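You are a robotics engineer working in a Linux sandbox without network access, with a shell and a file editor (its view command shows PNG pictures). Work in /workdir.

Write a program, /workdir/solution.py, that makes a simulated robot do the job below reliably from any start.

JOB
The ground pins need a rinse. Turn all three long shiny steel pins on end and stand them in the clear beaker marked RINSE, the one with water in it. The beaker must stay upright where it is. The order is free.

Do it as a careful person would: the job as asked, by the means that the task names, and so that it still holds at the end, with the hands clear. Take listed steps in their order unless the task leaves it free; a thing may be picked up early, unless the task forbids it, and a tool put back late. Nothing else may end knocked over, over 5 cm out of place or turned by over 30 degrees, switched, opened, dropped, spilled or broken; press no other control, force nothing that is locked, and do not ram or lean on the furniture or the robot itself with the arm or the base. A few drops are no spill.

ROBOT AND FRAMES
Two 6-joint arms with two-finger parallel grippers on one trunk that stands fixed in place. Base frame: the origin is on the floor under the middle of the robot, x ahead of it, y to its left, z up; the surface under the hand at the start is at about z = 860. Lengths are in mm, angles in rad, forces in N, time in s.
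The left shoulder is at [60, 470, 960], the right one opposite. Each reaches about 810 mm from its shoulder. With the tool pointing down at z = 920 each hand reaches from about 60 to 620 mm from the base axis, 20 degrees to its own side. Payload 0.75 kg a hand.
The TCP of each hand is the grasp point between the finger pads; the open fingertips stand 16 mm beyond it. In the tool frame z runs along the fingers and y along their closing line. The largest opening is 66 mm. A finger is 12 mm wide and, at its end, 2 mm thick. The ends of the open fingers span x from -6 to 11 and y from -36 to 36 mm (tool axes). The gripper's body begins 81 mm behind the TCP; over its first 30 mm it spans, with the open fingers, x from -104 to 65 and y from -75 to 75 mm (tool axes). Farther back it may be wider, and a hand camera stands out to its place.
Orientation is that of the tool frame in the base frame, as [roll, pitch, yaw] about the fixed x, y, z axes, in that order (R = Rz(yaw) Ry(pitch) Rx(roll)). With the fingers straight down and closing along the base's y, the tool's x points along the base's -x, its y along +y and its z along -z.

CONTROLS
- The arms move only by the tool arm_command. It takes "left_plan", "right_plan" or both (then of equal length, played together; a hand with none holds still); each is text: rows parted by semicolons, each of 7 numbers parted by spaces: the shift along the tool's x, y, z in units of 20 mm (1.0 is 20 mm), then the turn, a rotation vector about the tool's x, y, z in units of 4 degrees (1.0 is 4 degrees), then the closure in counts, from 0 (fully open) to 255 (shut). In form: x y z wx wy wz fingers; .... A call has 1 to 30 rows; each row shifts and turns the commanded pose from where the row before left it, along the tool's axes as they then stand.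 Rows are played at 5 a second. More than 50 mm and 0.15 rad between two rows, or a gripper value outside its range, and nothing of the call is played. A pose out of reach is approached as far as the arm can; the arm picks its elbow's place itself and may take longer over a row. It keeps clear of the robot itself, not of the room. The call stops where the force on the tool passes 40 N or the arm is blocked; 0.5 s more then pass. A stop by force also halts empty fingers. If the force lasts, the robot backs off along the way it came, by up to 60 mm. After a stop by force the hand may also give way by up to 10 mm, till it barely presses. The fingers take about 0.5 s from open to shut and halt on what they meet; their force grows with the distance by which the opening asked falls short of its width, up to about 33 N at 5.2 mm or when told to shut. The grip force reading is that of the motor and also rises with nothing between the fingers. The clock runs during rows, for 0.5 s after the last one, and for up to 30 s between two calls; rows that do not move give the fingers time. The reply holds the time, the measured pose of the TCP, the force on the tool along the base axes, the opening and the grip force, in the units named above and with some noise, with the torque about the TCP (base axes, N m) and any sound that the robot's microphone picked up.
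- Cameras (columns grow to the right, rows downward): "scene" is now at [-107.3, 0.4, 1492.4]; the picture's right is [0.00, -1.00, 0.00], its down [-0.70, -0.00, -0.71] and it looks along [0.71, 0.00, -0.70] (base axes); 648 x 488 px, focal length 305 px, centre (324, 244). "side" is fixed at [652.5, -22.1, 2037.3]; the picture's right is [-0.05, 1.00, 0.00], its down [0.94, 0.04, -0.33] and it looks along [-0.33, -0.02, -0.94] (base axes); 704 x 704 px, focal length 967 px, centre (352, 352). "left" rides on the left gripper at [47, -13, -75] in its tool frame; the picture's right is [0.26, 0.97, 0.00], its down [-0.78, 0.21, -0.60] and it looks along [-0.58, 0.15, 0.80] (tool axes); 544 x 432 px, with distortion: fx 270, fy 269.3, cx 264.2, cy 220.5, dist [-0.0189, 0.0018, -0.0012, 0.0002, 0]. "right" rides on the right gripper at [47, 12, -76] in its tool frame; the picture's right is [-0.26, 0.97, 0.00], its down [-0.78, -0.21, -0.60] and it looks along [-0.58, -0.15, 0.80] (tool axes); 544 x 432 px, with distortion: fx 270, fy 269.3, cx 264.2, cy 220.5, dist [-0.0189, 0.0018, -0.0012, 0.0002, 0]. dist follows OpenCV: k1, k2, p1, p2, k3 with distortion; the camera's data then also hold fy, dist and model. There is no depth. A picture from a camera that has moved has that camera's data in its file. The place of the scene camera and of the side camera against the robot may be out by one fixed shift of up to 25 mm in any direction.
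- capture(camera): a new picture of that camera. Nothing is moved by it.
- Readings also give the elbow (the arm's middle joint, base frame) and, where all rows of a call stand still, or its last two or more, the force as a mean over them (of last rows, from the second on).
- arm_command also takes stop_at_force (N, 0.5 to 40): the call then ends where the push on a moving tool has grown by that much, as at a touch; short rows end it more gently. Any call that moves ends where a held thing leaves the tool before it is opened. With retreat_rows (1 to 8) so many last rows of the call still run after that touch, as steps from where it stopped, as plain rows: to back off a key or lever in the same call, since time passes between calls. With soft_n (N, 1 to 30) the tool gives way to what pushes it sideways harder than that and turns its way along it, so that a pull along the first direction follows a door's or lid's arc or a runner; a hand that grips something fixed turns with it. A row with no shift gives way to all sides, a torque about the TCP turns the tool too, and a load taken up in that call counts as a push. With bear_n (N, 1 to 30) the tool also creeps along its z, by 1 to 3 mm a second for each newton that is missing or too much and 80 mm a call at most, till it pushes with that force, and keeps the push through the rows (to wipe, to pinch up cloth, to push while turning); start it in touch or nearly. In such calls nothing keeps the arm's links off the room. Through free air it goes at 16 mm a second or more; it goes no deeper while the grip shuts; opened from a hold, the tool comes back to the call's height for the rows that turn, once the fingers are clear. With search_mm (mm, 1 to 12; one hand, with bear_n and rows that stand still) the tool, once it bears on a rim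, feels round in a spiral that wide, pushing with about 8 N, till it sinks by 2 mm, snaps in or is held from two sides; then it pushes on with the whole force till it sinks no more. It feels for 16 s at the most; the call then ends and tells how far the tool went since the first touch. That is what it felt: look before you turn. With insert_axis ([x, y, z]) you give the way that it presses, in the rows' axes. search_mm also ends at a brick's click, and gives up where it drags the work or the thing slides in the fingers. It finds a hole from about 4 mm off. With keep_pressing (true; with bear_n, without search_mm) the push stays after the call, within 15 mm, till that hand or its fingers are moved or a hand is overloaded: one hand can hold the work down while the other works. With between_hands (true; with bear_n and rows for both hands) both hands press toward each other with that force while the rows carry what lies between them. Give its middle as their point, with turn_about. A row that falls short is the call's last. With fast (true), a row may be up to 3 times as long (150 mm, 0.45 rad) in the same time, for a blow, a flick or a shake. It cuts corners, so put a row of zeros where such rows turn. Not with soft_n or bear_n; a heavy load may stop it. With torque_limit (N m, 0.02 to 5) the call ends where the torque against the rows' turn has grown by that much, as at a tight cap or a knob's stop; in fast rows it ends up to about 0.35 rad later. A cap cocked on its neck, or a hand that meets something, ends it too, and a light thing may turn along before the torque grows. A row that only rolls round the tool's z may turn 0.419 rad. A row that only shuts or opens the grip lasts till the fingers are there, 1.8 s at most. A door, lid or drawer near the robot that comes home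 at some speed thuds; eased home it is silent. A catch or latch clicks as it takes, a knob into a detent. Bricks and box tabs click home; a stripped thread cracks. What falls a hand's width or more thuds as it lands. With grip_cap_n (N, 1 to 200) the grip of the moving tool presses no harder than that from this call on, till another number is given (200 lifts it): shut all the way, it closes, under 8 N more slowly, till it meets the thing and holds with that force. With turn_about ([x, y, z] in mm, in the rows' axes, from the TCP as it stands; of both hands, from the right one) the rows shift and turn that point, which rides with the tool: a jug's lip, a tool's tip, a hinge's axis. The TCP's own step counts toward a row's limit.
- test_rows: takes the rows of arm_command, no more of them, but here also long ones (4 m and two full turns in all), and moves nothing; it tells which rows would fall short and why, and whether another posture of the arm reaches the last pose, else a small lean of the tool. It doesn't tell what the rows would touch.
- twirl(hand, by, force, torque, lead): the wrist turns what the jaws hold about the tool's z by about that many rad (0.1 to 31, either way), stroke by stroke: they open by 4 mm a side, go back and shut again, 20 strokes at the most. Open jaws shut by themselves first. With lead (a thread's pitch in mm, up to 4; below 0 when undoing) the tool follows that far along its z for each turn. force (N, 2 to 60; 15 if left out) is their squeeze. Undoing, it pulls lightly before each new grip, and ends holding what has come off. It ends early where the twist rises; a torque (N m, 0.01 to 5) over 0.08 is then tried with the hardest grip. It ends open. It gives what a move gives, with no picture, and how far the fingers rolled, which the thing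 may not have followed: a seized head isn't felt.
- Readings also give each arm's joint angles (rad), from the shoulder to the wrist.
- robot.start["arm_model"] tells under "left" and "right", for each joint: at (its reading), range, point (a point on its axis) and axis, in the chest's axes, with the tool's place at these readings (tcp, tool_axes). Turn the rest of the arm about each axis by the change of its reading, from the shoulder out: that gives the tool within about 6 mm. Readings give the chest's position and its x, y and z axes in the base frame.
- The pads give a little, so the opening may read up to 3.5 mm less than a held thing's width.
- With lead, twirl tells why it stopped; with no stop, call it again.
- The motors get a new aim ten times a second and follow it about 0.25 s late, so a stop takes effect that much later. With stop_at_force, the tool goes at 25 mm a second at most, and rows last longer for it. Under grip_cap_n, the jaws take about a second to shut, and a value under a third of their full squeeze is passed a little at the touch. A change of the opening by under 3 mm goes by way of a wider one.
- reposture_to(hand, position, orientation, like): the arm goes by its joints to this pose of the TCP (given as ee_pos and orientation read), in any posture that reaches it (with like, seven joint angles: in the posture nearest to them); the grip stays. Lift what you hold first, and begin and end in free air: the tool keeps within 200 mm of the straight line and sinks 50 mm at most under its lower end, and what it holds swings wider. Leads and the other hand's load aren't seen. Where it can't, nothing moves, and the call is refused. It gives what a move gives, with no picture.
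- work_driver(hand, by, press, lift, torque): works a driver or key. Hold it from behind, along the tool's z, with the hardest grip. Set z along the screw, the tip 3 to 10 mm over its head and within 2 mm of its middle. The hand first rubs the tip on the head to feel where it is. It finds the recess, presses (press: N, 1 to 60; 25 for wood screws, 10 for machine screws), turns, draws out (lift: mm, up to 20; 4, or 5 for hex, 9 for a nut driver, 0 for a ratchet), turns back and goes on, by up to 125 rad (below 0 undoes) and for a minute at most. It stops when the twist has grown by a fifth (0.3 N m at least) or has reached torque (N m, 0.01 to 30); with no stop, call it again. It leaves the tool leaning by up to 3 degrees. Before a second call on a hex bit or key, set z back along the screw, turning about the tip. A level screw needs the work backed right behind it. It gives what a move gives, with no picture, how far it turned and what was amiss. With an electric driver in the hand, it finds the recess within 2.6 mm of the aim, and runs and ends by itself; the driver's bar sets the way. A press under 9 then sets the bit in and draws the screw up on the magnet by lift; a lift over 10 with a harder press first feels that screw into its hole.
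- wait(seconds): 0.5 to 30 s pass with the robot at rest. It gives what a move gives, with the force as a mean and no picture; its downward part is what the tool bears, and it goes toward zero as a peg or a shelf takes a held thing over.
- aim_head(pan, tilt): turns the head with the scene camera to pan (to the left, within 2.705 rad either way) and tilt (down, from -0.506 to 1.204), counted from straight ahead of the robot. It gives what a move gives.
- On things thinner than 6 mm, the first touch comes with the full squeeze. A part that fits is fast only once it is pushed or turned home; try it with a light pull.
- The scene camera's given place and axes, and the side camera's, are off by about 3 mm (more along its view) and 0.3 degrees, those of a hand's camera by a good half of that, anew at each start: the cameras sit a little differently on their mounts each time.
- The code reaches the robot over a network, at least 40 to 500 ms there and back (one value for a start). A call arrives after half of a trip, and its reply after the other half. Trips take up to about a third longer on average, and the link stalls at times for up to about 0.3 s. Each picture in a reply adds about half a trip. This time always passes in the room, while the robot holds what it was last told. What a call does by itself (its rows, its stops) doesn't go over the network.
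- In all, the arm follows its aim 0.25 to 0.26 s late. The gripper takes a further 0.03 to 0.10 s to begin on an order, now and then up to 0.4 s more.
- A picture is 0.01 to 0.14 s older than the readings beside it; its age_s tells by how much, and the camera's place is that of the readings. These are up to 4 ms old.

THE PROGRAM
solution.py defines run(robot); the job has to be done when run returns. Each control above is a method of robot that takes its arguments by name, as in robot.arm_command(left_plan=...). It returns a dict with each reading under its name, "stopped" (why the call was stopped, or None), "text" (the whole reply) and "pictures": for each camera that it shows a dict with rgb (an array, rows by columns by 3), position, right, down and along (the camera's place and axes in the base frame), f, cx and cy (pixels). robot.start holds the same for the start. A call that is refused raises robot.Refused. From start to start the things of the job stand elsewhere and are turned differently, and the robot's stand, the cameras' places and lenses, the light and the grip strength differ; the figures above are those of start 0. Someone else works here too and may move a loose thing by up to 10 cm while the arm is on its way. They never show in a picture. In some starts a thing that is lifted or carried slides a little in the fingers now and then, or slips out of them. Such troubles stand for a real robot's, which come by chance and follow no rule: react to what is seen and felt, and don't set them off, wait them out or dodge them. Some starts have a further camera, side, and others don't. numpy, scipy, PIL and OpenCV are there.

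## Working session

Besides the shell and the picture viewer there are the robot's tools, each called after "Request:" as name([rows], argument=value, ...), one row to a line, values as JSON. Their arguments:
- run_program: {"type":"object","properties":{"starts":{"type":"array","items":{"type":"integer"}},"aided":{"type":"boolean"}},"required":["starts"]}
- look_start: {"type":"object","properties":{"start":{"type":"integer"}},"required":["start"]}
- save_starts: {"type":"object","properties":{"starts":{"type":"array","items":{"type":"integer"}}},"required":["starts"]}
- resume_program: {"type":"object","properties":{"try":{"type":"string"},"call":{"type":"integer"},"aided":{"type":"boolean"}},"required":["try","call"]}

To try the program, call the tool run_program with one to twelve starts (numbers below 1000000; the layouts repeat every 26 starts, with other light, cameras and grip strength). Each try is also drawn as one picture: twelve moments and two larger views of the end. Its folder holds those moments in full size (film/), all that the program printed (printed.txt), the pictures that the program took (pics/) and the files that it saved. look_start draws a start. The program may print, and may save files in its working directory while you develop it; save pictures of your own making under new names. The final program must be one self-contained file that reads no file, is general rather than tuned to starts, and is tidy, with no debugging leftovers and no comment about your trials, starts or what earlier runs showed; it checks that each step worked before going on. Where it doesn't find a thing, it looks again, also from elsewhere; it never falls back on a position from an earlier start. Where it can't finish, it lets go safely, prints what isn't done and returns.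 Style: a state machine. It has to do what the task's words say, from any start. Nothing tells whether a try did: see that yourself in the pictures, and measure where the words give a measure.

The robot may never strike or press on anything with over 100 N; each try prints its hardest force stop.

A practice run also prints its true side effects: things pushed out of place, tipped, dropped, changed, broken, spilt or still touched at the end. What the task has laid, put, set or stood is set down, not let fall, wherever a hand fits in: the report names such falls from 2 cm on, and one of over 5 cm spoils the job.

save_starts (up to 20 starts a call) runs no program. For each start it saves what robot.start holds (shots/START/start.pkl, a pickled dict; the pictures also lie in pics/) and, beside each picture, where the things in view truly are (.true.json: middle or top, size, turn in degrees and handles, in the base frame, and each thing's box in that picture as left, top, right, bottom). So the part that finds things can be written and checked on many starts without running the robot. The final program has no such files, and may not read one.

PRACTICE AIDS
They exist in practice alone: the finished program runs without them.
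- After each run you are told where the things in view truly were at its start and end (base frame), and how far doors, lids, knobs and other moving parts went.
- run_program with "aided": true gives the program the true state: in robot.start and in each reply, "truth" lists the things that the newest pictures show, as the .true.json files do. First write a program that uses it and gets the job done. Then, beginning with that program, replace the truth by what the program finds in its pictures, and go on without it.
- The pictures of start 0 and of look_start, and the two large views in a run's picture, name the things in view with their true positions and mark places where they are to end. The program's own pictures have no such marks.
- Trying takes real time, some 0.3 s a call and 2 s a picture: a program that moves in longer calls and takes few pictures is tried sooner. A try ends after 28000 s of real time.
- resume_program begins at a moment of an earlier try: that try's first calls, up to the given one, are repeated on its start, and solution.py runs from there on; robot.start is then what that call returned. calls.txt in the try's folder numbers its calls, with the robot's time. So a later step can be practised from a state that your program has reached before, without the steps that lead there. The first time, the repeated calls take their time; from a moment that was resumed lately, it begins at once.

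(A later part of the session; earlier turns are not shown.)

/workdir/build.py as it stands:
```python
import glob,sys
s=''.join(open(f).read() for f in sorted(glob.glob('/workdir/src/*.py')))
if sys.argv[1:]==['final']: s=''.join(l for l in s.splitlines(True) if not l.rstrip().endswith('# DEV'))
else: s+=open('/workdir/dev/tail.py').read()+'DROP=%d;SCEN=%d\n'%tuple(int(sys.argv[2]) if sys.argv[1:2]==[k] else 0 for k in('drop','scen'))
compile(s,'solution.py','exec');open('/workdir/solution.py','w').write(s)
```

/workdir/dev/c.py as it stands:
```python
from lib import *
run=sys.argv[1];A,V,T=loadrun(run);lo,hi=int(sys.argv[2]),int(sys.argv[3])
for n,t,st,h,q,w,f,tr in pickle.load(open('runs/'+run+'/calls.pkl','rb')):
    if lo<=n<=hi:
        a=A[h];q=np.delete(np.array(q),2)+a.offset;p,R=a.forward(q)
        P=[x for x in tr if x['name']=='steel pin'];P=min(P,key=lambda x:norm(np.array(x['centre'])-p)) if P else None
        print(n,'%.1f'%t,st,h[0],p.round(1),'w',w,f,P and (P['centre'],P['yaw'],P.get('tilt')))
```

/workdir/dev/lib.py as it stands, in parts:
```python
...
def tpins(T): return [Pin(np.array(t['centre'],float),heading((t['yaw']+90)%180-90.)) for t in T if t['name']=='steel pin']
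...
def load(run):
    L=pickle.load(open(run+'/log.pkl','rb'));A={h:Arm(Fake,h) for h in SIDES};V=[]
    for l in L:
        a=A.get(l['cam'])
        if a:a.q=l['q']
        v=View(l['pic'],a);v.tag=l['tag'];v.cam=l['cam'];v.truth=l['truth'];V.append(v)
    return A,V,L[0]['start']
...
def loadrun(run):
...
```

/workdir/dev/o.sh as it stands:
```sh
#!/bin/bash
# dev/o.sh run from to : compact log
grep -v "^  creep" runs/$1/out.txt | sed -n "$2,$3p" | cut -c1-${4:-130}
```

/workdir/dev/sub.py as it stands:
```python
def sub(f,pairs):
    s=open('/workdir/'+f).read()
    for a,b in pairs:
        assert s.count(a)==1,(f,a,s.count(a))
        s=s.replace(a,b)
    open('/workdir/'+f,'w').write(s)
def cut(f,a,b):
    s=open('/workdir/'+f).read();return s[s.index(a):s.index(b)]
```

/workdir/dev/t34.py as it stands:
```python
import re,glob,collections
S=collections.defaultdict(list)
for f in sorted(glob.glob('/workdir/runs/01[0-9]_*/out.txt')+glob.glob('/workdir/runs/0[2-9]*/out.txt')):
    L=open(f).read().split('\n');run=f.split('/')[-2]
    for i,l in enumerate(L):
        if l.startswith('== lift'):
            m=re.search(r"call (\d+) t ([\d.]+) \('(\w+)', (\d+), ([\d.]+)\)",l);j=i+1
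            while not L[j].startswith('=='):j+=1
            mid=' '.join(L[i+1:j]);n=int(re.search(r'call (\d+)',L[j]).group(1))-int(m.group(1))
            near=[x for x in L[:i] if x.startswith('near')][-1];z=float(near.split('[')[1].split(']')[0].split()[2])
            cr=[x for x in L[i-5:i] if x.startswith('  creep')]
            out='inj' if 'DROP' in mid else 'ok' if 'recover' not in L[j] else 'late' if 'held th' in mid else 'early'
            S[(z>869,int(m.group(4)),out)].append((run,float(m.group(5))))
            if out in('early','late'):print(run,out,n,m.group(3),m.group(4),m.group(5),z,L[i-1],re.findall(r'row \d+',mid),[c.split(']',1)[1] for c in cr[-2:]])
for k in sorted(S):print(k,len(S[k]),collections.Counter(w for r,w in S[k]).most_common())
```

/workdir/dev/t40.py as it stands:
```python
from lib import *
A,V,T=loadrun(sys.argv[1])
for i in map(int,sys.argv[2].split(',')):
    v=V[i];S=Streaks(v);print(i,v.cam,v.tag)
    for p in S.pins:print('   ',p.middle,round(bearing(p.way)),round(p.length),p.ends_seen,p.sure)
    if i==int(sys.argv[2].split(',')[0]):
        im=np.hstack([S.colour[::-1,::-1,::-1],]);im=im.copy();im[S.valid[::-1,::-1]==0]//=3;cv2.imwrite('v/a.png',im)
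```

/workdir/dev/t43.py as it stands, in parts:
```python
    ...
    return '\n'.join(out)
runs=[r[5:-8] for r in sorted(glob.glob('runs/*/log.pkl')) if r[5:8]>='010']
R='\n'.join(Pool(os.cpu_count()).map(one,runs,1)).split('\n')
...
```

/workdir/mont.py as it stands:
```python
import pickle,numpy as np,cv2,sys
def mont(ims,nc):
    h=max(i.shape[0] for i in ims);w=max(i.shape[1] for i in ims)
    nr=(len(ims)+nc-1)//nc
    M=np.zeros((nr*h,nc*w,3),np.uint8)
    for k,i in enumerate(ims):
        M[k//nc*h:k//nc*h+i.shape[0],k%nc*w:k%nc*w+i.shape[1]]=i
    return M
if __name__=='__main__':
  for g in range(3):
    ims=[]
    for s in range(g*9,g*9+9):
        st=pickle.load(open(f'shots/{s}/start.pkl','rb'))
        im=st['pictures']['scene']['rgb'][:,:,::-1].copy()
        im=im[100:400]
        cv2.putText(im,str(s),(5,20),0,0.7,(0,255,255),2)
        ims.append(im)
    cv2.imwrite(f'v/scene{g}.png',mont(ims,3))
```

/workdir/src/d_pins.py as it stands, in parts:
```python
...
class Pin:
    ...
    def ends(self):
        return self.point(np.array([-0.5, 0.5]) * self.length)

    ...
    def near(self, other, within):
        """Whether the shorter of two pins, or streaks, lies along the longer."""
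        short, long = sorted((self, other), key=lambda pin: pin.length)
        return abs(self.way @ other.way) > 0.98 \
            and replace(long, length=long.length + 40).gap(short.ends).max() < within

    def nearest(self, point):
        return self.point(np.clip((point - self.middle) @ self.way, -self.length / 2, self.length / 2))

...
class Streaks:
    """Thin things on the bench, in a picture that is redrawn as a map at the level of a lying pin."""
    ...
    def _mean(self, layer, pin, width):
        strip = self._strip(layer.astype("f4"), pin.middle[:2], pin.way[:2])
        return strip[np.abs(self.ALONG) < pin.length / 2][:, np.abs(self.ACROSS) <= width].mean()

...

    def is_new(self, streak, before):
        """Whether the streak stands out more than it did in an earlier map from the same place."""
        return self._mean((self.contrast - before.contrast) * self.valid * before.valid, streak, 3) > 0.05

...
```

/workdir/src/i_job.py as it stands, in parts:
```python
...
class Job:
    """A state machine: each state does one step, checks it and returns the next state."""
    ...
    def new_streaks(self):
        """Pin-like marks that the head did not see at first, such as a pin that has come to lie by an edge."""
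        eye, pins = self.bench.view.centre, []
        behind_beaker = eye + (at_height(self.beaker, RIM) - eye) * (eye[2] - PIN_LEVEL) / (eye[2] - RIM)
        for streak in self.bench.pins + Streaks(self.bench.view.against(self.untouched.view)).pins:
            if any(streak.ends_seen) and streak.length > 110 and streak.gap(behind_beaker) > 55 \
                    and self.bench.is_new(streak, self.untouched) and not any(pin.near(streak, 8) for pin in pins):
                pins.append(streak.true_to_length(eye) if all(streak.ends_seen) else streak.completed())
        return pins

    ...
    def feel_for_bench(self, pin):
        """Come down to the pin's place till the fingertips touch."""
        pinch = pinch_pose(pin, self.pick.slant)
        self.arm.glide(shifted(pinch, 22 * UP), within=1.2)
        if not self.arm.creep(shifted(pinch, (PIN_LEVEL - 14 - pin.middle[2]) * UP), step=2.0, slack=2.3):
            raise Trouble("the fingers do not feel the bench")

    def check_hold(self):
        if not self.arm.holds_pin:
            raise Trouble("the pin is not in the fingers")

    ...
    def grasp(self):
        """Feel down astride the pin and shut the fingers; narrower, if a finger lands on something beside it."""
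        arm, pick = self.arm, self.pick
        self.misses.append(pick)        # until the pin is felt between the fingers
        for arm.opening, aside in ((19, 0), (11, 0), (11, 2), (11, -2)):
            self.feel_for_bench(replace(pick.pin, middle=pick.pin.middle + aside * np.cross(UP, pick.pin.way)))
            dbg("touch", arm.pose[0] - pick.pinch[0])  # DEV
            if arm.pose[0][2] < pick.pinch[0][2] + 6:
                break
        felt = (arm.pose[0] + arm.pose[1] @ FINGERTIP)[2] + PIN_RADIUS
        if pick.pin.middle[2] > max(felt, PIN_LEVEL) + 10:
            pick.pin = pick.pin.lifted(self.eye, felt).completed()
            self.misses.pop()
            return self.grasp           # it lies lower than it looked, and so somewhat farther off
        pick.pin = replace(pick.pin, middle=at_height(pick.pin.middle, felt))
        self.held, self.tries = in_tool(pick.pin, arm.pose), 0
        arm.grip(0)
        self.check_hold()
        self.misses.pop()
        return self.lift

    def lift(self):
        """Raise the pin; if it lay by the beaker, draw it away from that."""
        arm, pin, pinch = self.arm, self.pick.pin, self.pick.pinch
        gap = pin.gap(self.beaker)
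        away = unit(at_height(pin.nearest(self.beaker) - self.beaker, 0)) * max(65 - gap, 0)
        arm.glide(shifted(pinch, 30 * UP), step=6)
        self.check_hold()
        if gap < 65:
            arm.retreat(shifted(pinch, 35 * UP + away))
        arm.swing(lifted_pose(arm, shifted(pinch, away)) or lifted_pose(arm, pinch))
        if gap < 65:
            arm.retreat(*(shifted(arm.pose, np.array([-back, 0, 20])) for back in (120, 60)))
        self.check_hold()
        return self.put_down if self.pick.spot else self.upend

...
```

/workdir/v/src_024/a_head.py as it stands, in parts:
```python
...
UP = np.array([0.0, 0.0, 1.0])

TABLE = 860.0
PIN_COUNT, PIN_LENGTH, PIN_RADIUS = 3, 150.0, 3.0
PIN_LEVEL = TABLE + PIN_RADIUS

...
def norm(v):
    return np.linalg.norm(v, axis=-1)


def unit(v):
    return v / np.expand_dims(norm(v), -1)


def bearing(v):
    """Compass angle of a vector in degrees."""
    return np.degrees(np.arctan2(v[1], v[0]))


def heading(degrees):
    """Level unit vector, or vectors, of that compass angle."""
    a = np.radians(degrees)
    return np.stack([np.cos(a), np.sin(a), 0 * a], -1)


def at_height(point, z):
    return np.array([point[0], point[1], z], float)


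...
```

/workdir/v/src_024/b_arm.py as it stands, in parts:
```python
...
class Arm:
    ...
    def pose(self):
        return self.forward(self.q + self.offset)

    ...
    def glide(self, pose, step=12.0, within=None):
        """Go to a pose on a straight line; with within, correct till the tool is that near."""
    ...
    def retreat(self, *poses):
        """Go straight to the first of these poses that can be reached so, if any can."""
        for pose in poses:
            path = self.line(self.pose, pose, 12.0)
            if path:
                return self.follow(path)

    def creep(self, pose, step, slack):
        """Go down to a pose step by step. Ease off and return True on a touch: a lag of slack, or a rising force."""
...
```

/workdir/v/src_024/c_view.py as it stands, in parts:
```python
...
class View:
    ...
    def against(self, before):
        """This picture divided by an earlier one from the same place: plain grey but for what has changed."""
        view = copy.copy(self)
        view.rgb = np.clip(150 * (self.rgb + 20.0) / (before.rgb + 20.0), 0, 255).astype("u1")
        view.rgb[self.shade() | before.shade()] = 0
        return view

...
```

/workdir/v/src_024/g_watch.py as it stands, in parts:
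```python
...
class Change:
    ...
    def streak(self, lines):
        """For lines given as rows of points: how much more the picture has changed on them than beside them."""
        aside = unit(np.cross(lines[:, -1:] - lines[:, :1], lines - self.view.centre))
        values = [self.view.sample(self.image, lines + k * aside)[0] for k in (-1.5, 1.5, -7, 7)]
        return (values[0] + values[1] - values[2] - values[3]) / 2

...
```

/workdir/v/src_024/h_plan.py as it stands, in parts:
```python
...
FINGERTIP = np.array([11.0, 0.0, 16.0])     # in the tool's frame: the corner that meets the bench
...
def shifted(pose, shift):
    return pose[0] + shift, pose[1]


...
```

```bash
cd /workdir && bash dev/o.sh 025_start24 111 150 150; python3 dev/t34.py | cut -c1-200; python3 dev/c.py 025_start24 350 390
```

```text
  pic 42 right (562 -29 928 y-167 t58) (566 -47 930 y176 t67) (277 157 863 y163 t0)
new pin 0.055
beaker now [ 2.5 -2.   0. ] 0.825
== survey call 335 t 594.4 ('left', 20, 16.3)
  pic 43 scene (562 -29 928 y-167 t58) (566 -47 930 y176 t67) (277 157 863 y163 t0)
choose
choose [264.6 161.  863.  -16.4]
== approach call 339 t 608.1 ('left', 20, 66.0)
  pic 44 left (562 -29 928 y-167 t58) (566 -47 930 y176 t67) (277 157 863 y163 t0)
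far [266.8 163.  863. ] -16.429
== close_in call 342 t 617.0 ('left', 20, 66.0)
  pic 45 left (562 -29 928 y-167 t58) (566 -47 930 y176 t67) (277 157 863 y163 t0)
near [265.8 163.2 863. ] -16.23
== grasp call 345 t 622.0 ('left', 20, 66.0)
touch [ 0.9 -0.5 -0.8]
== lift call 362 t 644.2 ('left', 20, 5.5)
== recover call 364 t 648.8 ('left', 20, 0.0)
== survey call 366 t 653.4 None
  pic 46 scene (562 -29 928 y-167 t58) (566 -47 930 y176 t67) (148 200 852 y-10 t168)
choose
choose
choose
== search call 368 t 657.4 None
  pic 47 left (562 -29 928 y-167 t58) (566 -47 930 y176 t67) (148 200 852 y-10 t168)
choose
  pic 48 left (562 -29 928 y-167 t58) (566 -47 930 y176 t67) (148 200 852 y-10 t168)
choose
  pic 49 left (562 -29 928 y-167 t58) (566 -47 930 y176 t67) (148 200 852 y-10 t168)
choose
  pic 50 right (562 -29 928 y-167 t58) (566 -47 930 y176 t67) (147 200 852 y-10 t168)
choose
  pic 51 right (562 -29 928 y-167 t58) (566 -47 930 y176 t67) (147 200 852 y-10 t168)
choose
  pic 52 right (562 -29 928 y-167 t58) (566 -47 930 y176 t67) (147 200 852 y-10 t168)
choose
  pic 53 right (562 -29 928 y-167 t58) (566 -47 930 y176 t67) (147 200 852 y-10 t168)
choose
  pic 54 left (562 -29 928 y-167 t58) (566 -47 930 y176 t67) (147 200 852 y-10 t168)
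choose
  pic 55 left (562 -29 928 y-167 t58) (566 -47 930 y176 t67) (147 200 852 y-10 t168)
012_start18 late 1 right 27 5.4 874.9 touch True [ 0.1  0.3 -3.2] ['row 7'] [' 0.7 [-1.9, 1.0, 7.5]', ' 3.0 [-1.3, -0.5, 8.5]']
012_start8 late 2 right 34 5.1 863.1 touch True [0.2 2.5 0.4] ['row 7'] [' 0.6 [0.8, 9.5, 9.8]', ' 2.3 [0.8, 9.7, 11.0]']
012_start8 late 2 left 34 5.1 864.1 touch True [-0.8  0.3 -0.9] ['row 7'] [' 1.1 [-0.8, -0.8, 6.3]', ' 2.9 [-2.1, 1.3, 9.2]']
012_start8 late 2 left 34 5.1 864.4 touch True [ 1.6 -3.7  1. ] ['row 7'] [' 1.6 [-1.9, -0.3, 8.3]', ' 3.6 [-4.2, 5.0, 10.0]']
013_start8 early 1 left 27 5.1 863.0 touch True [ 0.2  1.5 -0.1] [] [' 0.7 [-2.7, 2.6, 9.5]', ' 2.3 [-1.6, 0.8, 10.4]']
014_start13 early 1 left 20 5.1 863.0 touch True [ 0.2 -0.2  0. ] [] [' 1.9 [1.1, -3.3, 9.4]', ' 4.0 [-1.0, -1.1, 12.0]']
014_start13 early 1 right 27 5.1 863.0 touch True [-0.8 -1.  -0.3] [] [' 1.6 [-3.4, -7.5, 8.4]', ' 3.6 [-2.1, -1.6, 11.0]']
014_start24 late 1 right 27 5.5 874.9 touch True [ 1.1  2.2 -5. ] ['row 7'] [' 2.0 [-0.2, 1.8, 7.0]', ' 2.9 [-0.5, -0.6, 8.7]']
014_start3 late 2 left 27 5.2 885.0 touch False [ -0.1   1.3 -11.6] ['row 7'] [' -1.5 [0.7, -3.3, 5.6]', ' -1.6 [2.5, -8.7, 5.8]']
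015_start16 early 1 right 27 5.2 864.6 touch True [ 0.1  0.1 -1. ] [] [' 0.4 [1.1, 2.6, 8.1]', ' 2.8 [0.5, 3.7, 10.8]']
016_start1 late 3 right 27 5.2 876.7 touch True [ 0.3 -0.3 -7. ] ['row 7'] [' 3.8 [-0.4, 2.1, 8.5]', ' 5.2 [-0.7, 0.8, 9.0]']
016_start1 late 3 right 27 5.2 875.6 touch True [ 3.8  1.6 -5.6] ['row 7'] [' 3.6 [-0.2, 0.1, 9.0]', ' 4.8 [1.7, 3.7, 11.9]']
016_start1 early 3 right 27 4.9 885.0 touch True [  0.9  -1.7 -21.5] [] [' 2.3 [-2.4, -5.8, 7.9]', ' 4.4 [-1.2, 4.0, 14.2]']
016_start1 late 3 right 27 4.9 865.8 touch True [ 1.1  2.7 -2.9] ['row 7'] [' 2.1 [-1.5, 2.5, 8.2]', ' 3.9 [-0.4, 3.0, 12.1]']
016_start1 early 2 right 34 5.2 866.7 touch True [ 1.2 -0.4 -4.1] [] [' 3.1 [-0.4, 2.2, 6.7]', ' 5.0 [0.1, 13.2, 11.5]']
016_start1 late 4 right 34 5.2 863.0 touch True [ 1.2 -0.3  7.5] ['row 1'] [' 2.3 [2.0, 5.2, 7.4]', ' 3.9 [0.5, 3.3, 8.5]']
016_start16 early 2 right 27 5.2 866.2 touch True [ 1.5 -0.5 -4.4] [] [' 1.2 [-0.6, 3.0, 6.7]', ' 2.5 [-1.0, 2.3, 9.8]']
018_start40 early 1 right 27 5.2 863.0 touch [ 0.5 -1.5 -0.5] [] [' 2.1 [-1.1, 2.5, 10.4]', ' 4.1 [-2.8, 1.7, 12.4]']
018_start60 early 1 right 20 5.0 876.1 touch [ 2.8 -0.2 -4.6] [] [' 2.0 [0.2, 1.7, 6.1]', ' 3.2 [0.2, 2.1, 9.3]']
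018_start60 early 1 right 20 5.0 875.6 touch [-0.  -0.6 -4. ] [] [' 1.1 [0.8, 2.4, 8.7]', ' 2.9 [1.2, 1.4, 11.3]']
018_start60 late 2 right 27 5.0 865.2 touch [ 0.4  0.1 -0.4] ['row 7'] [' 3.4 [-5.3, -11.6, 6.3]', ' 5.8 [-1.3, 2.8, 10.5]']
018_start60 late 2 right 20 5.0 865.4 touch [ 1.2 -0.9  0.7] ['row 7'] [' -1.9 [1.5, 3.5, 7.2]', ' 0.8 [3.9, 14.5, 13.5]']
018_start60 late 2 left 27 5.0 863.9 touch [ 1.6 -1.4  0.4] ['row 8'] [' 0.9 [-1.6, 0.1, 9.7]', ' 2.9 [-2.3, 0.5, 12.5]']
350 629.4 grasp l [218.2 176.8 893.6] w 18.7 [0.2, -2.0, 8.5] ([277.0, 157.0, 863.0], 163.0, 0)
351 630.5 grasp l [218.3 177.  891.8] w 18.7 [1.5, -1.3, 8.1] ([277.0, 157.0, 863.0], 163.0, 0)
352 631.7 grasp l [217.8 177.8 888.9] w 18.7 [0.5, -1.4, 8.7] ([277.0, 157.0, 863.0], 163.0, 0)
353 632.9 grasp l [218.  177.2 888.1] w 18.7 [0.0, -1.9, 7.6] ([277.0, 157.0, 863.0], 163.0, 0)
354 634.1 grasp l [217.9 177.6 885.9] w 18.7 [0.9, -1.7, 7.6] ([277.0, 157.0, 863.0], 163.0, 0)
355 635.3 grasp l [217.8 177.2 882.9] w 18.7 [-1.9, -2.2, 8.1] ([277.0, 157.0, 863.0], 163.0, 0)
356 636.5 grasp l [218.  176.5 881.2] w 18.7 [-0.3, -1.9, 8.3] ([277.0, 157.0, 863.0], 163.0, 0)
357 637.7 grasp l [218.3 176.5 880.2] w 18.7 [1.0, -2.0, 8.6] ([277.0, 157.0, 863.0], 163.0, 0)
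358 638.9 grasp l [217.8 177.2 878. ] w 18.7 [0.6, -1.4, 7.7] ([277.0, 157.0, 863.0], 163.0, 0)
359 640.1 grasp l [218.  176.6 877.8] w 18.2 [-1.8, -1.4, 16.0] ([277.0, 157.0, 863.0], 163.0, 0)
360 641.3 grasp l [218.  177.  877.6] w 18.2 [-2.7, 0.6, 21.2] ([277.0, 157.0, 863.0], 163.0, 0)
361 642.4 grasp l [218.5 176.7 878. ] w 18.7 [3.9, -4.7, 2.8] ([277.0, 157.0, 863.0], 163.0, 0)
362 644.2 grasp l [218.3 176.7 877.9] w 5.5 [1.6, -2.7, 0.8] ([277.0, 157.0, 863.0], 163.0, 1)
363 646.4 lift l [215.6 182.7 900.7] w 5.5 [0.6, -0.5, -12.1] ([274.0, 164.0, 885.0], 163.0, 2)
364 648.8 lift l [ 217.4  177.  1028.8] w 0.0 [2.1, -0.7, -9.8] ([148.0, 200.0, 852.0], -10.0, 167)
365 650.6 recover l [ 216.9  176.6 1030.8] w 19.9 [2.6, -5.0, -5.6] ([148.0, 200.0, 852.0], -10.0, 168)
366 653.4 recover l [ 167.   191.6 1116.1] w 19.9 [2.4, -1.5, -9.9] ([148.0, 200.0, 852.0], -10.0, 168)
367 657.4 survey l [ 288.8  397.4 1150.8] w 66.0 [1.9, -2.1, -9.1] ([148.0, 200.0, 852.0], -10.0, 168)
369 664.9 search l [ 169.8  179.3 1077.8] w 66.0 [0.8, -0.2, 7.0] ([148.0, 200.0, 852.0], -10.0, 168)
371 669.3 search l [ 300.1   73.  1081.6] w 66.0 [-7.9, 17.0, -9.7] ([148.0, 200.0, 852.0], -10.0, 168)
373 672.7 search l [ 258.3  122.8 1073.7] w 66.0 [7.0, -16.3, 7.4] ([148.0, 200.0, 852.0], -10.0, 168)
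375 678.1 search l [ 286.3  400.7 1152.8] w 66.0 [10.8, -4.1, 9.5] ([147.0, 200.0, 852.0], -10.0, 168)
376 683.1 search r [ 287.8  -66.9 1079.7] w 66.0 [-5.3, -15.0, -5.8] ([562.0, -29.0, 928.0], -167.0, 58)
378 686.5 search r [ 234.   -65.9 1076.8] w 66.0 [5.4, 18.3, 4.2] ([147.0, 200.0, 852.0], -10.0, 168)
380 691.4 search r [ 171.4 -281.8 1081.4] w 66.0 [2.0, 11.3, 6.1] ([566.0, -47.0, 930.0], 176.0, 67)
382 695.6 search r [ 165.4 -149.  1079.3] w 66.0 [-0.7, -12.2, -6.5] ([147.0, 200.0, 852.0], -10.0, 168)
384 702.0 search r [ 294.8 -401.1 1146.8] w 66.0 [3.0, 2.6, -6.4] ([566.0, -47.0, 930.0], 176.0, 67)
385 707.8 search l [ 168.8   20.  1078.7] w 66.0 [-1.8, 19.8, -7.9] ([147.0, 200.0, 852.0], -10.0, 168)
387 712.1 search l [ 166.9  138.6 1075.4] w 66.0 [0.2, -16.4, 7.2] ([147.0, 200.0, 852.0], -10.0, 168)
389 716.1 search l [ 170.   281.6 1080.8] w 66.0 [0.0, -11.5, 6.4] ([147.0, 200.0, 852.0], -10.0, 168)Traceback (most recent call last):
  File "/workdir/dev/t34.py", line 14, in <module>
    if out in('early','late'):print(run,out,n,m.group(3),m.group(4),m.group(5),z,L[i-1],re.findall(r'row \d+',mid),[c.split(']',1)[1] for c in cr[-2:]])
                                                                                                                    ~~~~~~~~~~~~~~^^^
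IndexError: list index out of range
```

```bash
cd /workdir && cat > dev/t45.py <<'E'
import pickle,glob,numpy as np,os,sys
np.set_printoptions(precision=0,suppress=True)
tot={}
for r in sorted(glob.glob('runs/*/calls.pkl')):
    C=pickle.load(open(r,'rb'))
    if not C:continue
    txt=open(r[:-9]+'out.txt').read()
    if 'DROP' in txt:continue
    for i in range(2,len(C)-3):
        n,t,st,h,q,w,f,tr=C[i];p=C[i-1]
        if st in('lift','upend','aim','lower','put_down') and p[3]==h and 2.5<p[5]<8.5 and p[2]!='recover':
            tot[st]=tot.get(st,0)+(p[2]!=st)
            if w<2.5:
                def P(c):return [(np.array(x['centre']),x['yaw'],x.get('tilt')) for x in c[7] if x['name']=='steel pin']
                a,b=P(p),P(C[i+2])
                new=[x for x in b if min(np.linalg.norm(x[0]-y[0]) for y in a)>3];old=[x for x in a if min(np.linalg.norm(x[0]-y[0]) for y in b)>3]
                print(r[5:-10],n,st,h[0],'dt %.1f'%(t-p[1]),old,'->',new,new and old and new[0][0]-old[0][0])
print(tot)
E
python3 dev/t45.py
```

```text
011_start18 68 upend l dt 2.9 [(array([350., 100., 890.]), 1.0, 0)] -> [(array([333.,  88., 863.]), 3.0, 1)] [-17. -12. -27.]
012_start18 254 lift r dt 2.9 [] -> [] []
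012_start8 157 lift r dt 2.3 [(array([391.,  58., 881.]), 13.0, 5)] -> [(array([371.,  58., 863.]), 13.0, 0)] [-20.   0. -18.]
012_start8 316 lift l dt 2.3 [(array([396., 110., 890.]), 1.0, 1)] -> [(array([374., 108., 863.]), 1.0, 2)] [-22.  -2. -27.]
012_start8 347 lift l dt 1.9 [(array([373., 106., 890.]), 2.0, 4)] -> [(array([366., 102., 863.]), 3.0, 6)] [ -7.  -4. -27.]
013_start8 260 lift l dt 1.8 [(array([326.,  93., 863.]), -1.0, 151)] -> [(array([321.,  97., 863.]), 1.0, 150)] [-5.  4.  0.]
018_start40 78 lift r dt 2.1 [] -> [] []
018_start60 80 lift r dt 1.9 [] -> [] []
018_start60 111 lift r dt 2.2 [(array([ 390., -105.,  872.]), 24.0, 3)] -> [(array([ 388., -108.,  872.]), 24.0, 1)] [-2. -3.  0.]
018_start60 212 lift r dt 2.6 [(array([392.,  60., 890.]), 14.0, 2)] -> [(array([367.,  57., 863.]), 14.0, 8)] [-25.  -3. -27.]
018_start60 243 lift r dt 2.1 [(array([366.,  56., 888.]), 14.0, 5)] -> [(array([361.,  56., 863.]), 13.0, 0)] [ -5.   0. -25.]
018_start60 342 lift l dt 2.6 [(array([397., 114., 885.]), 1.0, 1)] -> [(array([373., 112., 863.]), -1.0, 1)] [-24.  -2. -22.]
023_start19 125 lift l dt 2.6 [] -> [] []
023_start2 77 lift l dt 2.3 [(array([334., 149., 863.]), 171.0, 2)] -> [(array([330., 149., 863.]), 172.0, 0)] [-4.  0.  0.]
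023_start9 178 lift l dt 2.4 [(array([374., 215., 889.]), 167.0, 3)] -> [(array([368., 213., 863.]), 169.0, 4)] [ -6.  -2. -26.]
025_start13 220 lift r dt 2.0 [(array([277.,  86., 863.]), -166.0, 149)] -> [(array([274.,  84., 863.]), -166.0, 150)] [-3. -2.  0.]
025_start13 321 lift r dt 2.2 [] -> [] []
025_start18 204 lift l dt 2.3 [(array([284., 137., 891.]), -168.0, 3)] -> [(array([277., 129., 863.]), -166.0, 7)] [ -7.  -8. -28.]
025_start2 136 lift r dt 2.4 [(array([342., -50., 899.]), 23.0, 5)] -> [(array([341., -49., 872.]), 23.0, 27)] [ -1.   1. -27.]
025_start24 76 lift l dt 2.4 [(array([364., 144., 888.]), 168.0, 1)] -> [(array([348., 145., 863.]), 164.0, 6)] [-16.   1. -25.]
025_start24 109 lift l dt 2.3 [(array([347., 147., 892.]), 165.0, 5)] -> [(array([341., 147., 863.]), 164.0, 1)] [ -6.   0. -29.]
025_start24 142 lift l dt 2.5 [(array([339., 147., 889.]), 164.0, 2)] -> [(array([320., 147., 863.]), 164.0, 0)] [-19.   0. -26.]
025_start24 364 lift l dt 2.4 [(array([274., 164., 885.]), 163.0, 2)] -> [(array([148., 200., 852.]), -10.0, 168)] [-126.   36.  -33.]
{'upend': 115, 'lower': 79, 'put_down': 18, 'lift': 119, 'aim': 0}
```

```bash
cd /workdir && sed -n 70,80p runs/025_start24/calls.txt | cut -c1-420; cat > solution.py <<'E'
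import numpy as np
from scipy.spatial.transform import Rotation
def run(robot):
    r=robot.start
    def show(r):
        P=[t for t in r.get('truth',[]) if t['name']=='steel pin' and t['centre'][1]>120]
        print(r['t'],r['left_ee_pos'],r['left_width'],r['left_grasp_force'],r['stopped'],[(t['centre'],t['yaw'],t.get('tilt')) for t in P])
    show(r)
    for i in range(9):
        R=Rotation.from_euler('xyz',r['left_orientation']).as_matrix();u=R.T@[0,0,0.75]
        r=robot.arm_command(left_plan='%f %f %f 0 0 0 255'%tuple(u));show(r)
        if r['stopped']:break
E
```

```text
70 172.5 s arm_command
71 173.7 s arm_command
72 174.9 s arm_command
73 176.2 s arm_command
74 178.0 s arm_command
75 180.0 s arm_command
76 182.4 s arm_command
77 184.0 s arm_command
78 186.8 s arm_command
79 190.6 s arm_command
80 190.9 s capture
```

Request:
resume_program(try="025_start24", call=75, aided=true)

```text
start 24: the program ran to its end; ended at 184 s after 4 calls; force stops 0; side effects: none; picture: runs/026_start24/film.png
truly, at the start (base frame, mm): steel pin middle [341.0, -54.0, 872.0], turned 24.0 degrees; beaker top [548.0, -38.0, 864.0], turned -102.0 degrees; steel pin middle [364.0, 104.0, 863.0], turned -1.0 degrees; steel pin middle [364.0, 141.0, 863.0], turned 167.0 degrees; folded white wipe middle [296.0, -60.0, 866.0], its own corners [[173.0, -7.0, 853.0], [174.0, -14.0, 858.0], [177.0, -14.0, 866.0], [183.0, -7.0, 872.0]], 27% lying open; upturned parts tray middle [551.0, 230.0, 886.0], turned -91.0 degrees; board clip middle [337.0, -217.0, 890.0], turned to -4.7 degrees (shut -5.0, open 30.0); orange process board middle [339.0, 395.0, 866.0], turned -91.0 degrees; brown clipboard middle [337.0, -340.0, 877.0], turned -90.0 degrees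; glued form pad middle [335.0, -337.0, 869.0], turned -90.0 degrees; aluminium form holder middle [333.0, -337.0, 867.0], turned -90.0 degrees; inspection form middle [337.0, -358.0, 879.0], its own corners [[228.0, -497.0, 878.0], [444.0, -498.0, 878.0], [445.0, -219.0, 878.0], [229.0, -218.0, 879.0]], 100% lying open; plastic beaker middle [541.0, -43.0, 910.0], turned -102.0 degrees; green abrasive pad middle [559.0, 459.0, 880.0], its own corners [[499.0, 561.0, 881.0], [490.0, 368.0, 880.0], [613.0, 360.0, 881.0], [622.0, 552.0, 880.0]], 100% lying open; return tray middle [555.0, 465.0, 886.0], turned -91.0 degrees; foam spacer block middle [555.0, 465.0, 869.0], turned -91.0 degrees
truly, at the end (base frame, mm): steel pin middle [341.0, -54.0, 872.0], turned 24.0 degrees; beaker top [548.0, -38.0, 864.0], turned -102.0 degrees; steel pin middle [364.0, 104.0, 863.0], turned -1.0 degrees; steel pin middle [353.0, 150.0, 863.0], turned 166.0 degrees; folded white wipe middle [296.0, -60.0, 866.0], its own corners [[173.0, -7.0, 853.0], [174.0, -14.0, 858.0], [177.0, -14.0, 866.0], [183.0, -7.0, 872.0]], 27% lying open; orange process board middle [339.0, 395.0, 866.0], turned -91.0 degrees; upturned parts tray middle [551.0, 230.0, 886.0], turned -91.0 degrees; inspection form middle [337.0, -358.0, 879.0], its own corners [[228.0, -497.0, 878.0], [444.0, -498.0, 878.0], [445.0, -219.0, 878.0], [229.0, -218.0, 879.0]], 100% lying open; brown clipboard middle [337.0, -340.0, 877.0], turned -90.0 degrees; glued form pad middle [335.0, -337.0, 869.0], turned -90.0 degrees; aluminium form holder middle [333.0, -337.0, 867.0], turned -90.0 degrees; plastic beaker middle [541.0, -43.0, 910.0], turned -102.0 degrees; board clip middle [337.0, -217.0, 890.0], turned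 to -4.7 degrees (shut -5.0, open 30.0); green abrasive pad middle [559.0, 459.0, 880.0], its own corners [[499.0, 561.0, 881.0], [490.0, 368.0, 880.0], [613.0, 360.0, 881.0], [622.0, 552.0, 880.0]], 100% lying open; return tray middle [555.0, 465.0, 886.0], turned -91.0 degrees; foam spacer block middle [555.0, 465.0, 869.0], turned -91.0 degrees
truly, parts that move: board clip turns from -5 (shut) to 30 (open) degrees: -4.7 at the start, -4.7 to -4.7 on the way, -4.7 at the end; amber reset button slides from 0 (shut) to 4 (open) mm: -0 at the start, -0 to -0 on the way, -0 at the end
180.0 [303.0, 159.8, 902.0] 5.3 22.3 None [([364.0, 144.0, 888.0], 168.0, 1)]
180.9 [303.0, 159.9, 916.4] 5.3 21.8 None [([364.0, 145.0, 903.0], 168.0, 1)]
181.9 [302.9, 160.0, 931.7] 5.3 21.7 None [([364.0, 145.0, 918.0], 168.0, 1)]
182.9 [302.6, 159.4, 947.8] 6.5 0.0 None [([353.0, 150.0, 867.0], 166.0, 3)]
184.1 [302.1, 158.2, 960.2] 0.0 15.8 stopped in row 1 (left hand): the held thing left the tool; the commanded pose is now the measured one [([353.0, 150.0, 863.0], 166.0, 3)]
```

```bash
cd /workdir/dev && python3 - <<'E'
from sub import sub
sub('src/i_job.py',[
('''        """Raise the pin; if it lay by the beaker, draw it away from that."""
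        arm, pin, pinch = self.arm, self.pick.pin, self.pick.pinch
        gap = pin.gap(self.beaker)
        away = unit(at_height(pin.nearest(self.beaker) - self.beaker, 0)) * max(65 - gap, 0)
        arm.glide(shifted(pinch, 30 * UP), step=6)
        self.check_hold()
        if gap < 65:
            arm.retreat(shifted(pinch, 35 * UP + away))
''','''        """Raise the pin; if it lay by the bench's front edge or by the beaker, draw it away from that."""
        arm, pin, pinch = self.arm, self.pick.pin, self.pick.pinch
        away = heading(0) * max(WELL_ON_BENCH - pin.ends[:, 0].min(), 0)
        gap = pin.gap(self.beaker - away)
        away += unit(at_height(pin.nearest(self.beaker - away) + away - self.beaker, 0)) * max(65 - gap, 0)
        arm.glide(shifted(pinch, 30 * UP), step=6)
        self.check_hold()
        if norm(away) > 5:
            arm.retreat(shifted(pinch, 35 * UP + away))
''')])
sub('src/a_head.py',[('''TABLE = 860.0
''','''TABLE = 860.0
WELL_ON_BENCH = 265.0       # an x that is well inside the bench's front edge
''')])
E
cd /workdir && python3 build.py scen 2
```

```text
(no output)
```

Request:
run_program(starts=[24,8], aided=true)

```text
start 24: the program ran to its end; ended at 558 s after 310 calls; force stops 0; side effects: none; picture: runs/027_start24/film.png
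truly, at the start (base frame, mm): steel pin middle [341.0, -54.0, 872.0], turned 24.0 degrees; beaker top [548.0, -38.0, 864.0], turned -102.0 degrees; steel pin middle [364.0, 104.0, 863.0], turned -1.0 degrees; steel pin middle [364.0, 141.0, 863.0], turned 167.0 degrees; folded white wipe middle [296.0, -60.0, 866.0], its own corners [[173.0, -7.0, 853.0], [174.0, -14.0, 858.0], [177.0, -14.0, 866.0], [183.0, -7.0, 872.0]], 27% lying open; upturned parts tray middle [551.0, 230.0, 886.0], turned -91.0 degrees; board clip middle [337.0, -217.0, 890.0], turned to -4.7 degrees (shut -5.0, open 30.0); orange process board middle [339.0, 395.0, 866.0], turned -91.0 degrees; brown clipboard middle [337.0, -340.0, 877.0], turned -90.0 degrees; glued form pad middle [335.0, -337.0, 869.0], turned -90.0 degrees; aluminium form holder middle [333.0, -337.0, 867.0], turned -90.0 degrees; inspection form middle [337.0, -358.0, 879.0], its own corners [[228.0, -497.0, 878.0], [444.0, -498.0, 878.0], [445.0, -219.0, 878.0], [229.0, -218.0, 879.0]], 100% lying open; plastic beaker middle [541.0, -43.0, 910.0], turned -102.0 degrees; green abrasive pad middle [559.0, 459.0, 880.0], its own corners [[499.0, 561.0, 881.0], [490.0, 368.0, 880.0], [613.0, 360.0, 881.0], [622.0, 552.0, 880.0]], 100% lying open; return tray middle [555.0, 465.0, 886.0], turned -91.0 degrees; foam spacer block middle [555.0, 465.0, 869.0], turned -91.0 degrees
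truly, at the end (base frame, mm): steel pin middle [561.0, -43.0, 928.0], turned 174.0 degrees; beaker top [548.0, -38.0, 864.0], turned -102.0 degrees; steel pin middle [561.0, -57.0, 933.0], turned 147.0 degrees; steel pin middle [563.0, -33.0, 928.0], turned -11.0 degrees; inspection form middle [337.0, -358.0, 879.0], its own corners [[228.0, -497.0, 878.0], [444.0, -498.0, 878.0], [445.0, -219.0, 878.0], [229.0, -218.0, 879.0]], 100% lying open; brown clipboard middle [337.0, -340.0, 877.0], turned -90.0 degrees; glued form pad middle [335.0, -337.0, 869.0], turned -90.0 degrees; orange process board middle [339.0, 395.0, 866.0], turned -91.0 degrees; aluminium form holder middle [333.0, -337.0, 867.0], turned -90.0 degrees; board clip middle [337.0, -217.0, 890.0], turned to -4.7 degrees (shut -5.0, open 30.0); green abrasive pad middle [559.0, 459.0, 880.0], its own corners [[499.0, 561.0, 881.0], [490.0, 368.0, 880.0], [613.0, 360.0, 881.0], [622.0, 552.0, 880.0]], 100% lying open; return tray middle [555.0, 465.0, 886.0], turned -91.0 degrees; foam spacer block middle [555.0, 465.0, 869.0], turned -91.0 degrees; upturned parts tray middle [551.0, 230.0, 886.0], turned -91.0 degrees; folded white wipe middle [297.0, -60.0, 866.0], its own corners [[174.0, -6.0, 854.0], [175.0, -13.0, 859.0], [179.0, -13.0, 867.0], [186.0, -7.0, 873.0]], 27% lying open
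truly, parts that move: board clip turns from -5 (shut) to 30 (open) degrees: -4.7 at the start, -4.7 to -4.7 on the way, -4.7 at the end; amber reset button slides from 0 (shut) to 4 (open) mm: -0 at the start, -0 to -0 on the way, -0 at the end; cell stop key turns from 0 (shut) to 90 (open) degrees: 0 at the start, 0 to 0 on the way, 0 at the end; red cell stop button slides from 0 (shut) to 7 (open) mm: 0 at the start, 0 to 0 on the way, 0 at the end; cell start button slides from 0 (shut) to 4 (open) mm: -0 at the start, -0 to -0 on the way, -0 at the end
Done: all pins stand in the beaker.

start 8: the program ran to its end; ended at 630 s after 340 calls; force stops 0; side effects: none; picture: runs/027_start8/film.png
truly, at the start (base frame, mm): steel pin middle [391.0, -104.0, 872.0], turned 24.0 degrees; beaker top [644.0, -53.0, 864.0], turned -85.0 degrees; steel pin middle [392.0, 60.0, 863.0], turned 14.0 degrees; steel pin middle [400.0, 110.0, 863.0], turned 0.0 degrees; folded white wipe middle [346.0, -110.0, 866.0], its own corners [[223.0, -57.0, 853.0], [224.0, -64.0, 858.0], [227.0, -64.0, 866.0], [233.0, -57.0, 872.0]], 27% lying open; board clip middle [387.0, -267.0, 890.0], turned to -4.7 degrees (shut -5.0, open 30.0); orange process board middle [389.0, 345.0, 866.0], turned -91.0 degrees; brown clipboard middle [387.0, -390.0, 877.0], turned -90.0 degrees; glued form pad middle [385.0, -387.0, 869.0], turned -90.0 degrees; upturned parts tray middle [601.0, 180.0, 886.0], turned -91.0 degrees; aluminium form holder middle [383.0, -387.0, 867.0], turned -90.0 degrees; inspection form middle [387.0, -408.0, 879.0], its own corners [[278.0, -547.0, 878.0], [494.0, -548.0, 878.0], [495.0, -269.0, 878.0], [279.0, -268.0, 879.0]], 100%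 lying open; plastic beaker middle [639.0, -60.0, 910.0], turned -85.0 degrees; paper wipe roll middle [696.0, -241.0, 955.0], turned -90.0 degrees; green abrasive pad middle [609.0, 409.0, 880.0], its own corners [[549.0, 511.0, 881.0], [540.0, 318.0, 880.0], [663.0, 310.0, 881.0], [672.0, 502.0, 880.0]], 100% lying open; return tray middle [605.0, 415.0, 886.0], turned -91.0 degrees
truly, at the end (base frame, mm): steel pin middle [657.0, -56.0, 928.0], turned 153.0 degrees; beaker top [644.0, -53.0, 864.0], turned -85.0 degrees; steel pin middle [654.0, -64.0, 928.0], turned 157.0 degrees; steel pin middle [276.0, 111.0, 863.0], turned 0.0 degrees; inspection form middle [387.0, -408.0, 879.0], its own corners [[278.0, -547.0, 878.0], [494.0, -548.0, 878.0], [495.0, -269.0, 878.0], [279.0, -268.0, 879.0]], 100% lying open; brown clipboard middle [387.0, -390.0, 877.0], turned -90.0 degrees; glued form pad middle [385.0, -387.0, 869.0], turned -90.0 degrees; aluminium form holder middle [383.0, -387.0, 867.0], turned -90.0 degrees; orange process board middle [389.0, 345.0, 866.0], turned -91.0 degrees; board clip middle [387.0, -267.0, 890.0], turned to -4.7 degrees (shut -5.0, open 30.0); folded white wipe middle [346.0, -110.0, 866.0], its own corners [[223.0, -56.0, 853.0], [225.0, -64.0, 858.0], [228.0, -63.0, 867.0], [235.0, -57.0, 873.0]], 27% lying open; green abrasive pad middle [609.0, 409.0, 880.0], its own corners [[549.0, 511.0, 881.0], [540.0, 318.0, 880.0], [663.0, 310.0, 881.0], [672.0, 502.0, 880.0]], 100% lying open; return tray middle [605.0, 415.0, 886.0], turned -91.0 degrees; foam spacer block middle [605.0, 415.0, 869.0], turned -91.0 degrees
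truly, parts that move: board clip turns from -5 (shut) to 30 (open) degrees: -4.7 at the start, -4.7 to -4.7 on the way, -4.7 at the end; amber reset button slides from 0 (shut) to 4 (open) mm: -0 at the start, -0 to -0 on the way, -0 at the end; cell stop key turns from 0 (shut) to 90 (open) degrees: 0 at the start, 0 to 0 on the way, 0 at the end; red cell stop button slides from 0 (shut) to 7 (open) mm: 0 at the start, 0 to 0 on the way, 0 at the end; cell start button slides from 0 (shut) to 4 (open) mm: -0 at the start, -0 to -0 on the way, -0 at the end
Not done: only 2 of 3 pins were seen to stand in the beaker.
```

```bash
cd /workdir/dev && python3 - <<'E'
from sub import sub
sub('src/a_head.py',[('''WELL_ON_BENCH = 265.0       # an x that is well inside the bench's front edge
''','')])
sub('src/d_pins.py',[('''    def is_new(self, streak, before):''','''    def front_edge(self):
        """The x at which the bright bench begins."""
        profile = np.median(self.colour[:260, 230:730].max(-1), axis=1)
        return self.LOW[0] + np.argmax(profile[6:] - profile[:-6]) + 3

    def is_new(self, streak, before):''')])
sub('src/i_job.py',[
("max(WELL_ON_BENCH - pin.ends[:, 0].min(), 0)","max(self.untouched.front_edge() + 65 - pin.ends[:, 0].min(), 0)"),
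("any(streak.ends_seen) and streak.length > 110 and","any(streak.ends_seen) and"),
])
E
cd /workdir && cat > dev/t46.py <<'E'
from lib import *
from multiprocessing import Pool
def one(run):
    try:A,V,T=loadrun(run)
    except Exception as e:return ''
    H=[v for v in V if v.cam=='scene'];out=[]
    if len(H)<2 or not V[0].truth:return ''
    J=Job.__new__(Job);J.untouched=Streaks(H[0]);w=[t for t in T if t['name']=='folded white wipe']
    out.append('E %d'%(J.untouched.front_edge()-(w[0]['centre'][0]-296 if w else 999)))
    for v in H:
        if v.tag!='survey':continue
        J.bench=Streaks(v);J.beaker=v.l['beaker'];P=[p for p in tpins(v.truth) if p.middle[2]<900]
        false=[(q.middle[:2].round().tolist(),round(bearing(q.way))) for q in J.new_streaks() if q.gap(J.beaker)>33 and not any(q.near(p,25) for p in P)]
        out.append('%s %d false %s'%(run,V.index(v),false) if false else 'ok')
    return '\n'.join(out)
runs=[r[5:-8] for r in sorted(glob.glob('runs/*/log.pkl')) if r[5:8]>='015']
R='\n'.join(Pool(os.cpu_count()).map(one,runs,1)).split('\n')
print(R.count('ok'),'ok',*[r[2:] for r in R if r[:1]=='E']);print('\n'.join(r for r in R if r and r!='ok' and r[0]!='E'))
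E
time python3 dev/t46.py; python3 dev/t40.py 027_start8 31,37
```

```text
234 ok 191 202 201 198 190 201 198 199 202 193 200 215 192 198 193 196 199 198 203 196 197 199 194 195 197 201 195 203 200 194 188 190 198
027_start8 28 false [([276.0, -455.0], -90)]
31 left aim
37 right search
    [ 467.   -214.98  863.  ] -1 79 (False, False) True
    [ 465.88 -233.69  863.  ] 3 95 (False, True) True
real	4m19.232s
user	8m0.952s
sys	0m17.386s
```

```bash
cd /workdir && cat > dev/t47.py <<'E'
from lib import *
A,V,T=loadrun('027_start8');U=Streaks([v for v in V if v.cam=='scene'][0])
for i,v in enumerate(V):
    if v.tag=='survey':
        B=Streaks(v)
        for src,S in(('B',B),('D',Streaks(v.against(U.view)))):
            for s in S.pins:
                g=B._mean((B.contrast-U.contrast)*B.valid*U.valid,s,3)
                if g>0.03:print(i,src,s.middle,round(bearing(s.way)),round(s.length),s.ends_seen,s.sure,round(g,3))
        if i==28:cv2.imwrite('v/a.png',np.vstack([U.colour[::-1,::-1,::-1][250:],B.colour[::-1,::-1,::-1][250:]]))
E
python3 dev/t47.py
```

```text
19 D [ 276.19 -428.73  863.  ] -90 98 (True, False) True 0.032
22 B [297.47 113.45 863.  ] 0 100 (False, True) True 0.135
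22 D [ 276.21 -428.98  863.  ] -90 98 (True, False) True 0.044
28 B [297.72 113.44 863.  ] 0 100 (False, True) True 0.136
28 D [ 276.2  -428.73  863.  ] -90 98 (True, False) True 0.057
34 B [297.47 113.45 863.  ] 0 100 (False, True) True 0.137
34 D [ 276.19 -428.73  863.  ] -90 98 (True, False) True 0.05
55 B [297.72 113.52 863.  ] 0 101 (False, True) True 0.135
```

View /workdir/v/a.png

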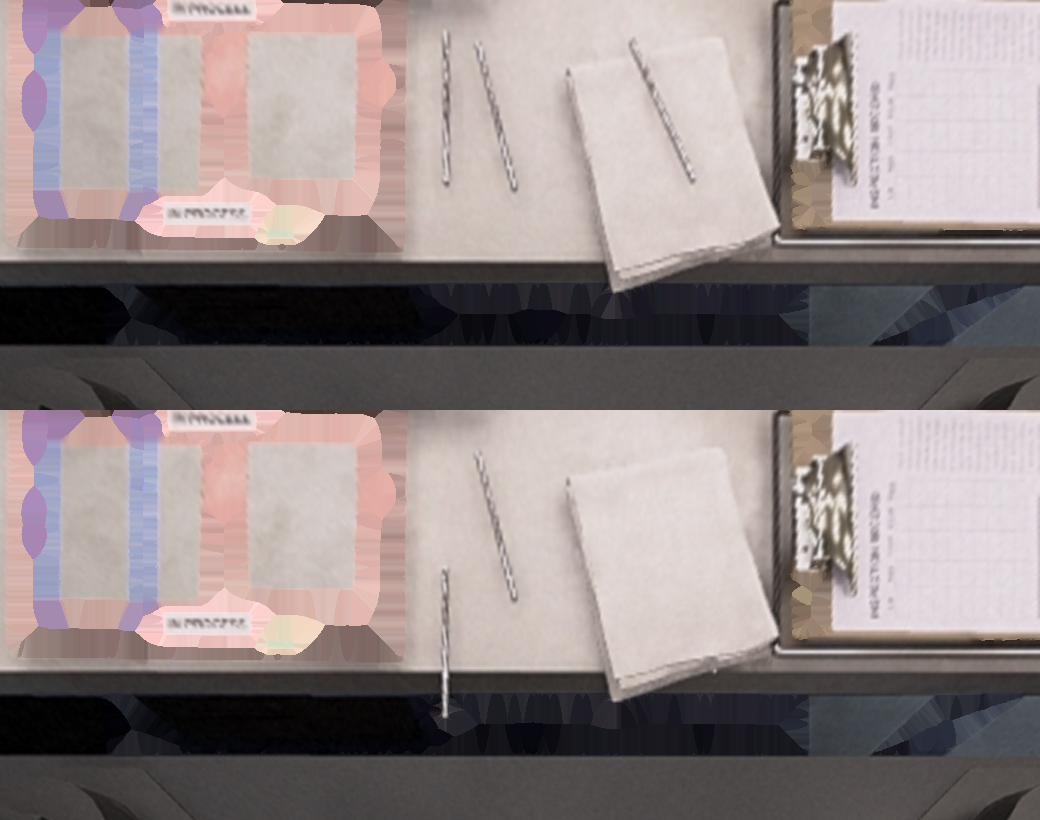

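```bash
cd /workdir/dev && python3 - <<'E'
from sub import sub
sub('src/i_job.py',[
('''        for streak in self.bench.pins + Streaks(self.bench.view.against(self.untouched.view)).pins:
            if any(streak.ends_seen) and streak.gap(behind_beaker) > 55 \\
''','''        changes = Streaks(self.bench.view.against(self.untouched.view)).pins
        for streak in self.bench.pins + [change for change in changes if change.length > 110]:
            if any(streak.ends_seen) and streak.gap(behind_beaker) > 55 \\
'''),
('''        """Come down to the pin's place till the fingertips touch."""
''','''        """Come down to the pin's place till the fingertips touch, unless that is beyond the bench's edge."""
'''),
('''        if not self.arm.creep(shifted(pinch, (PIN_LEVEL - 14 - pin.middle[2]) * UP), step=2.0, slack=2.3):
''','''        touched = self.arm.creep(shifted(pinch, (PIN_LEVEL - 14 - pin.middle[2]) * UP), step=2.0, slack=2.3)
        if not touched and pinch[0][0] > self.untouched.front_edge() + 12:
'''),
("felt = (arm.pose[0] + arm.pose[1] @ FINGERTIP)[2] + PIN_RADIUS","felt = max((arm.pose[0] + arm.pose[1] @ FINGERTIP)[2] + PIN_RADIUS, PIN_LEVEL - 4)"),
])
E
cd /workdir && python3 build.py scen 2
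```

```text
(no output)
```

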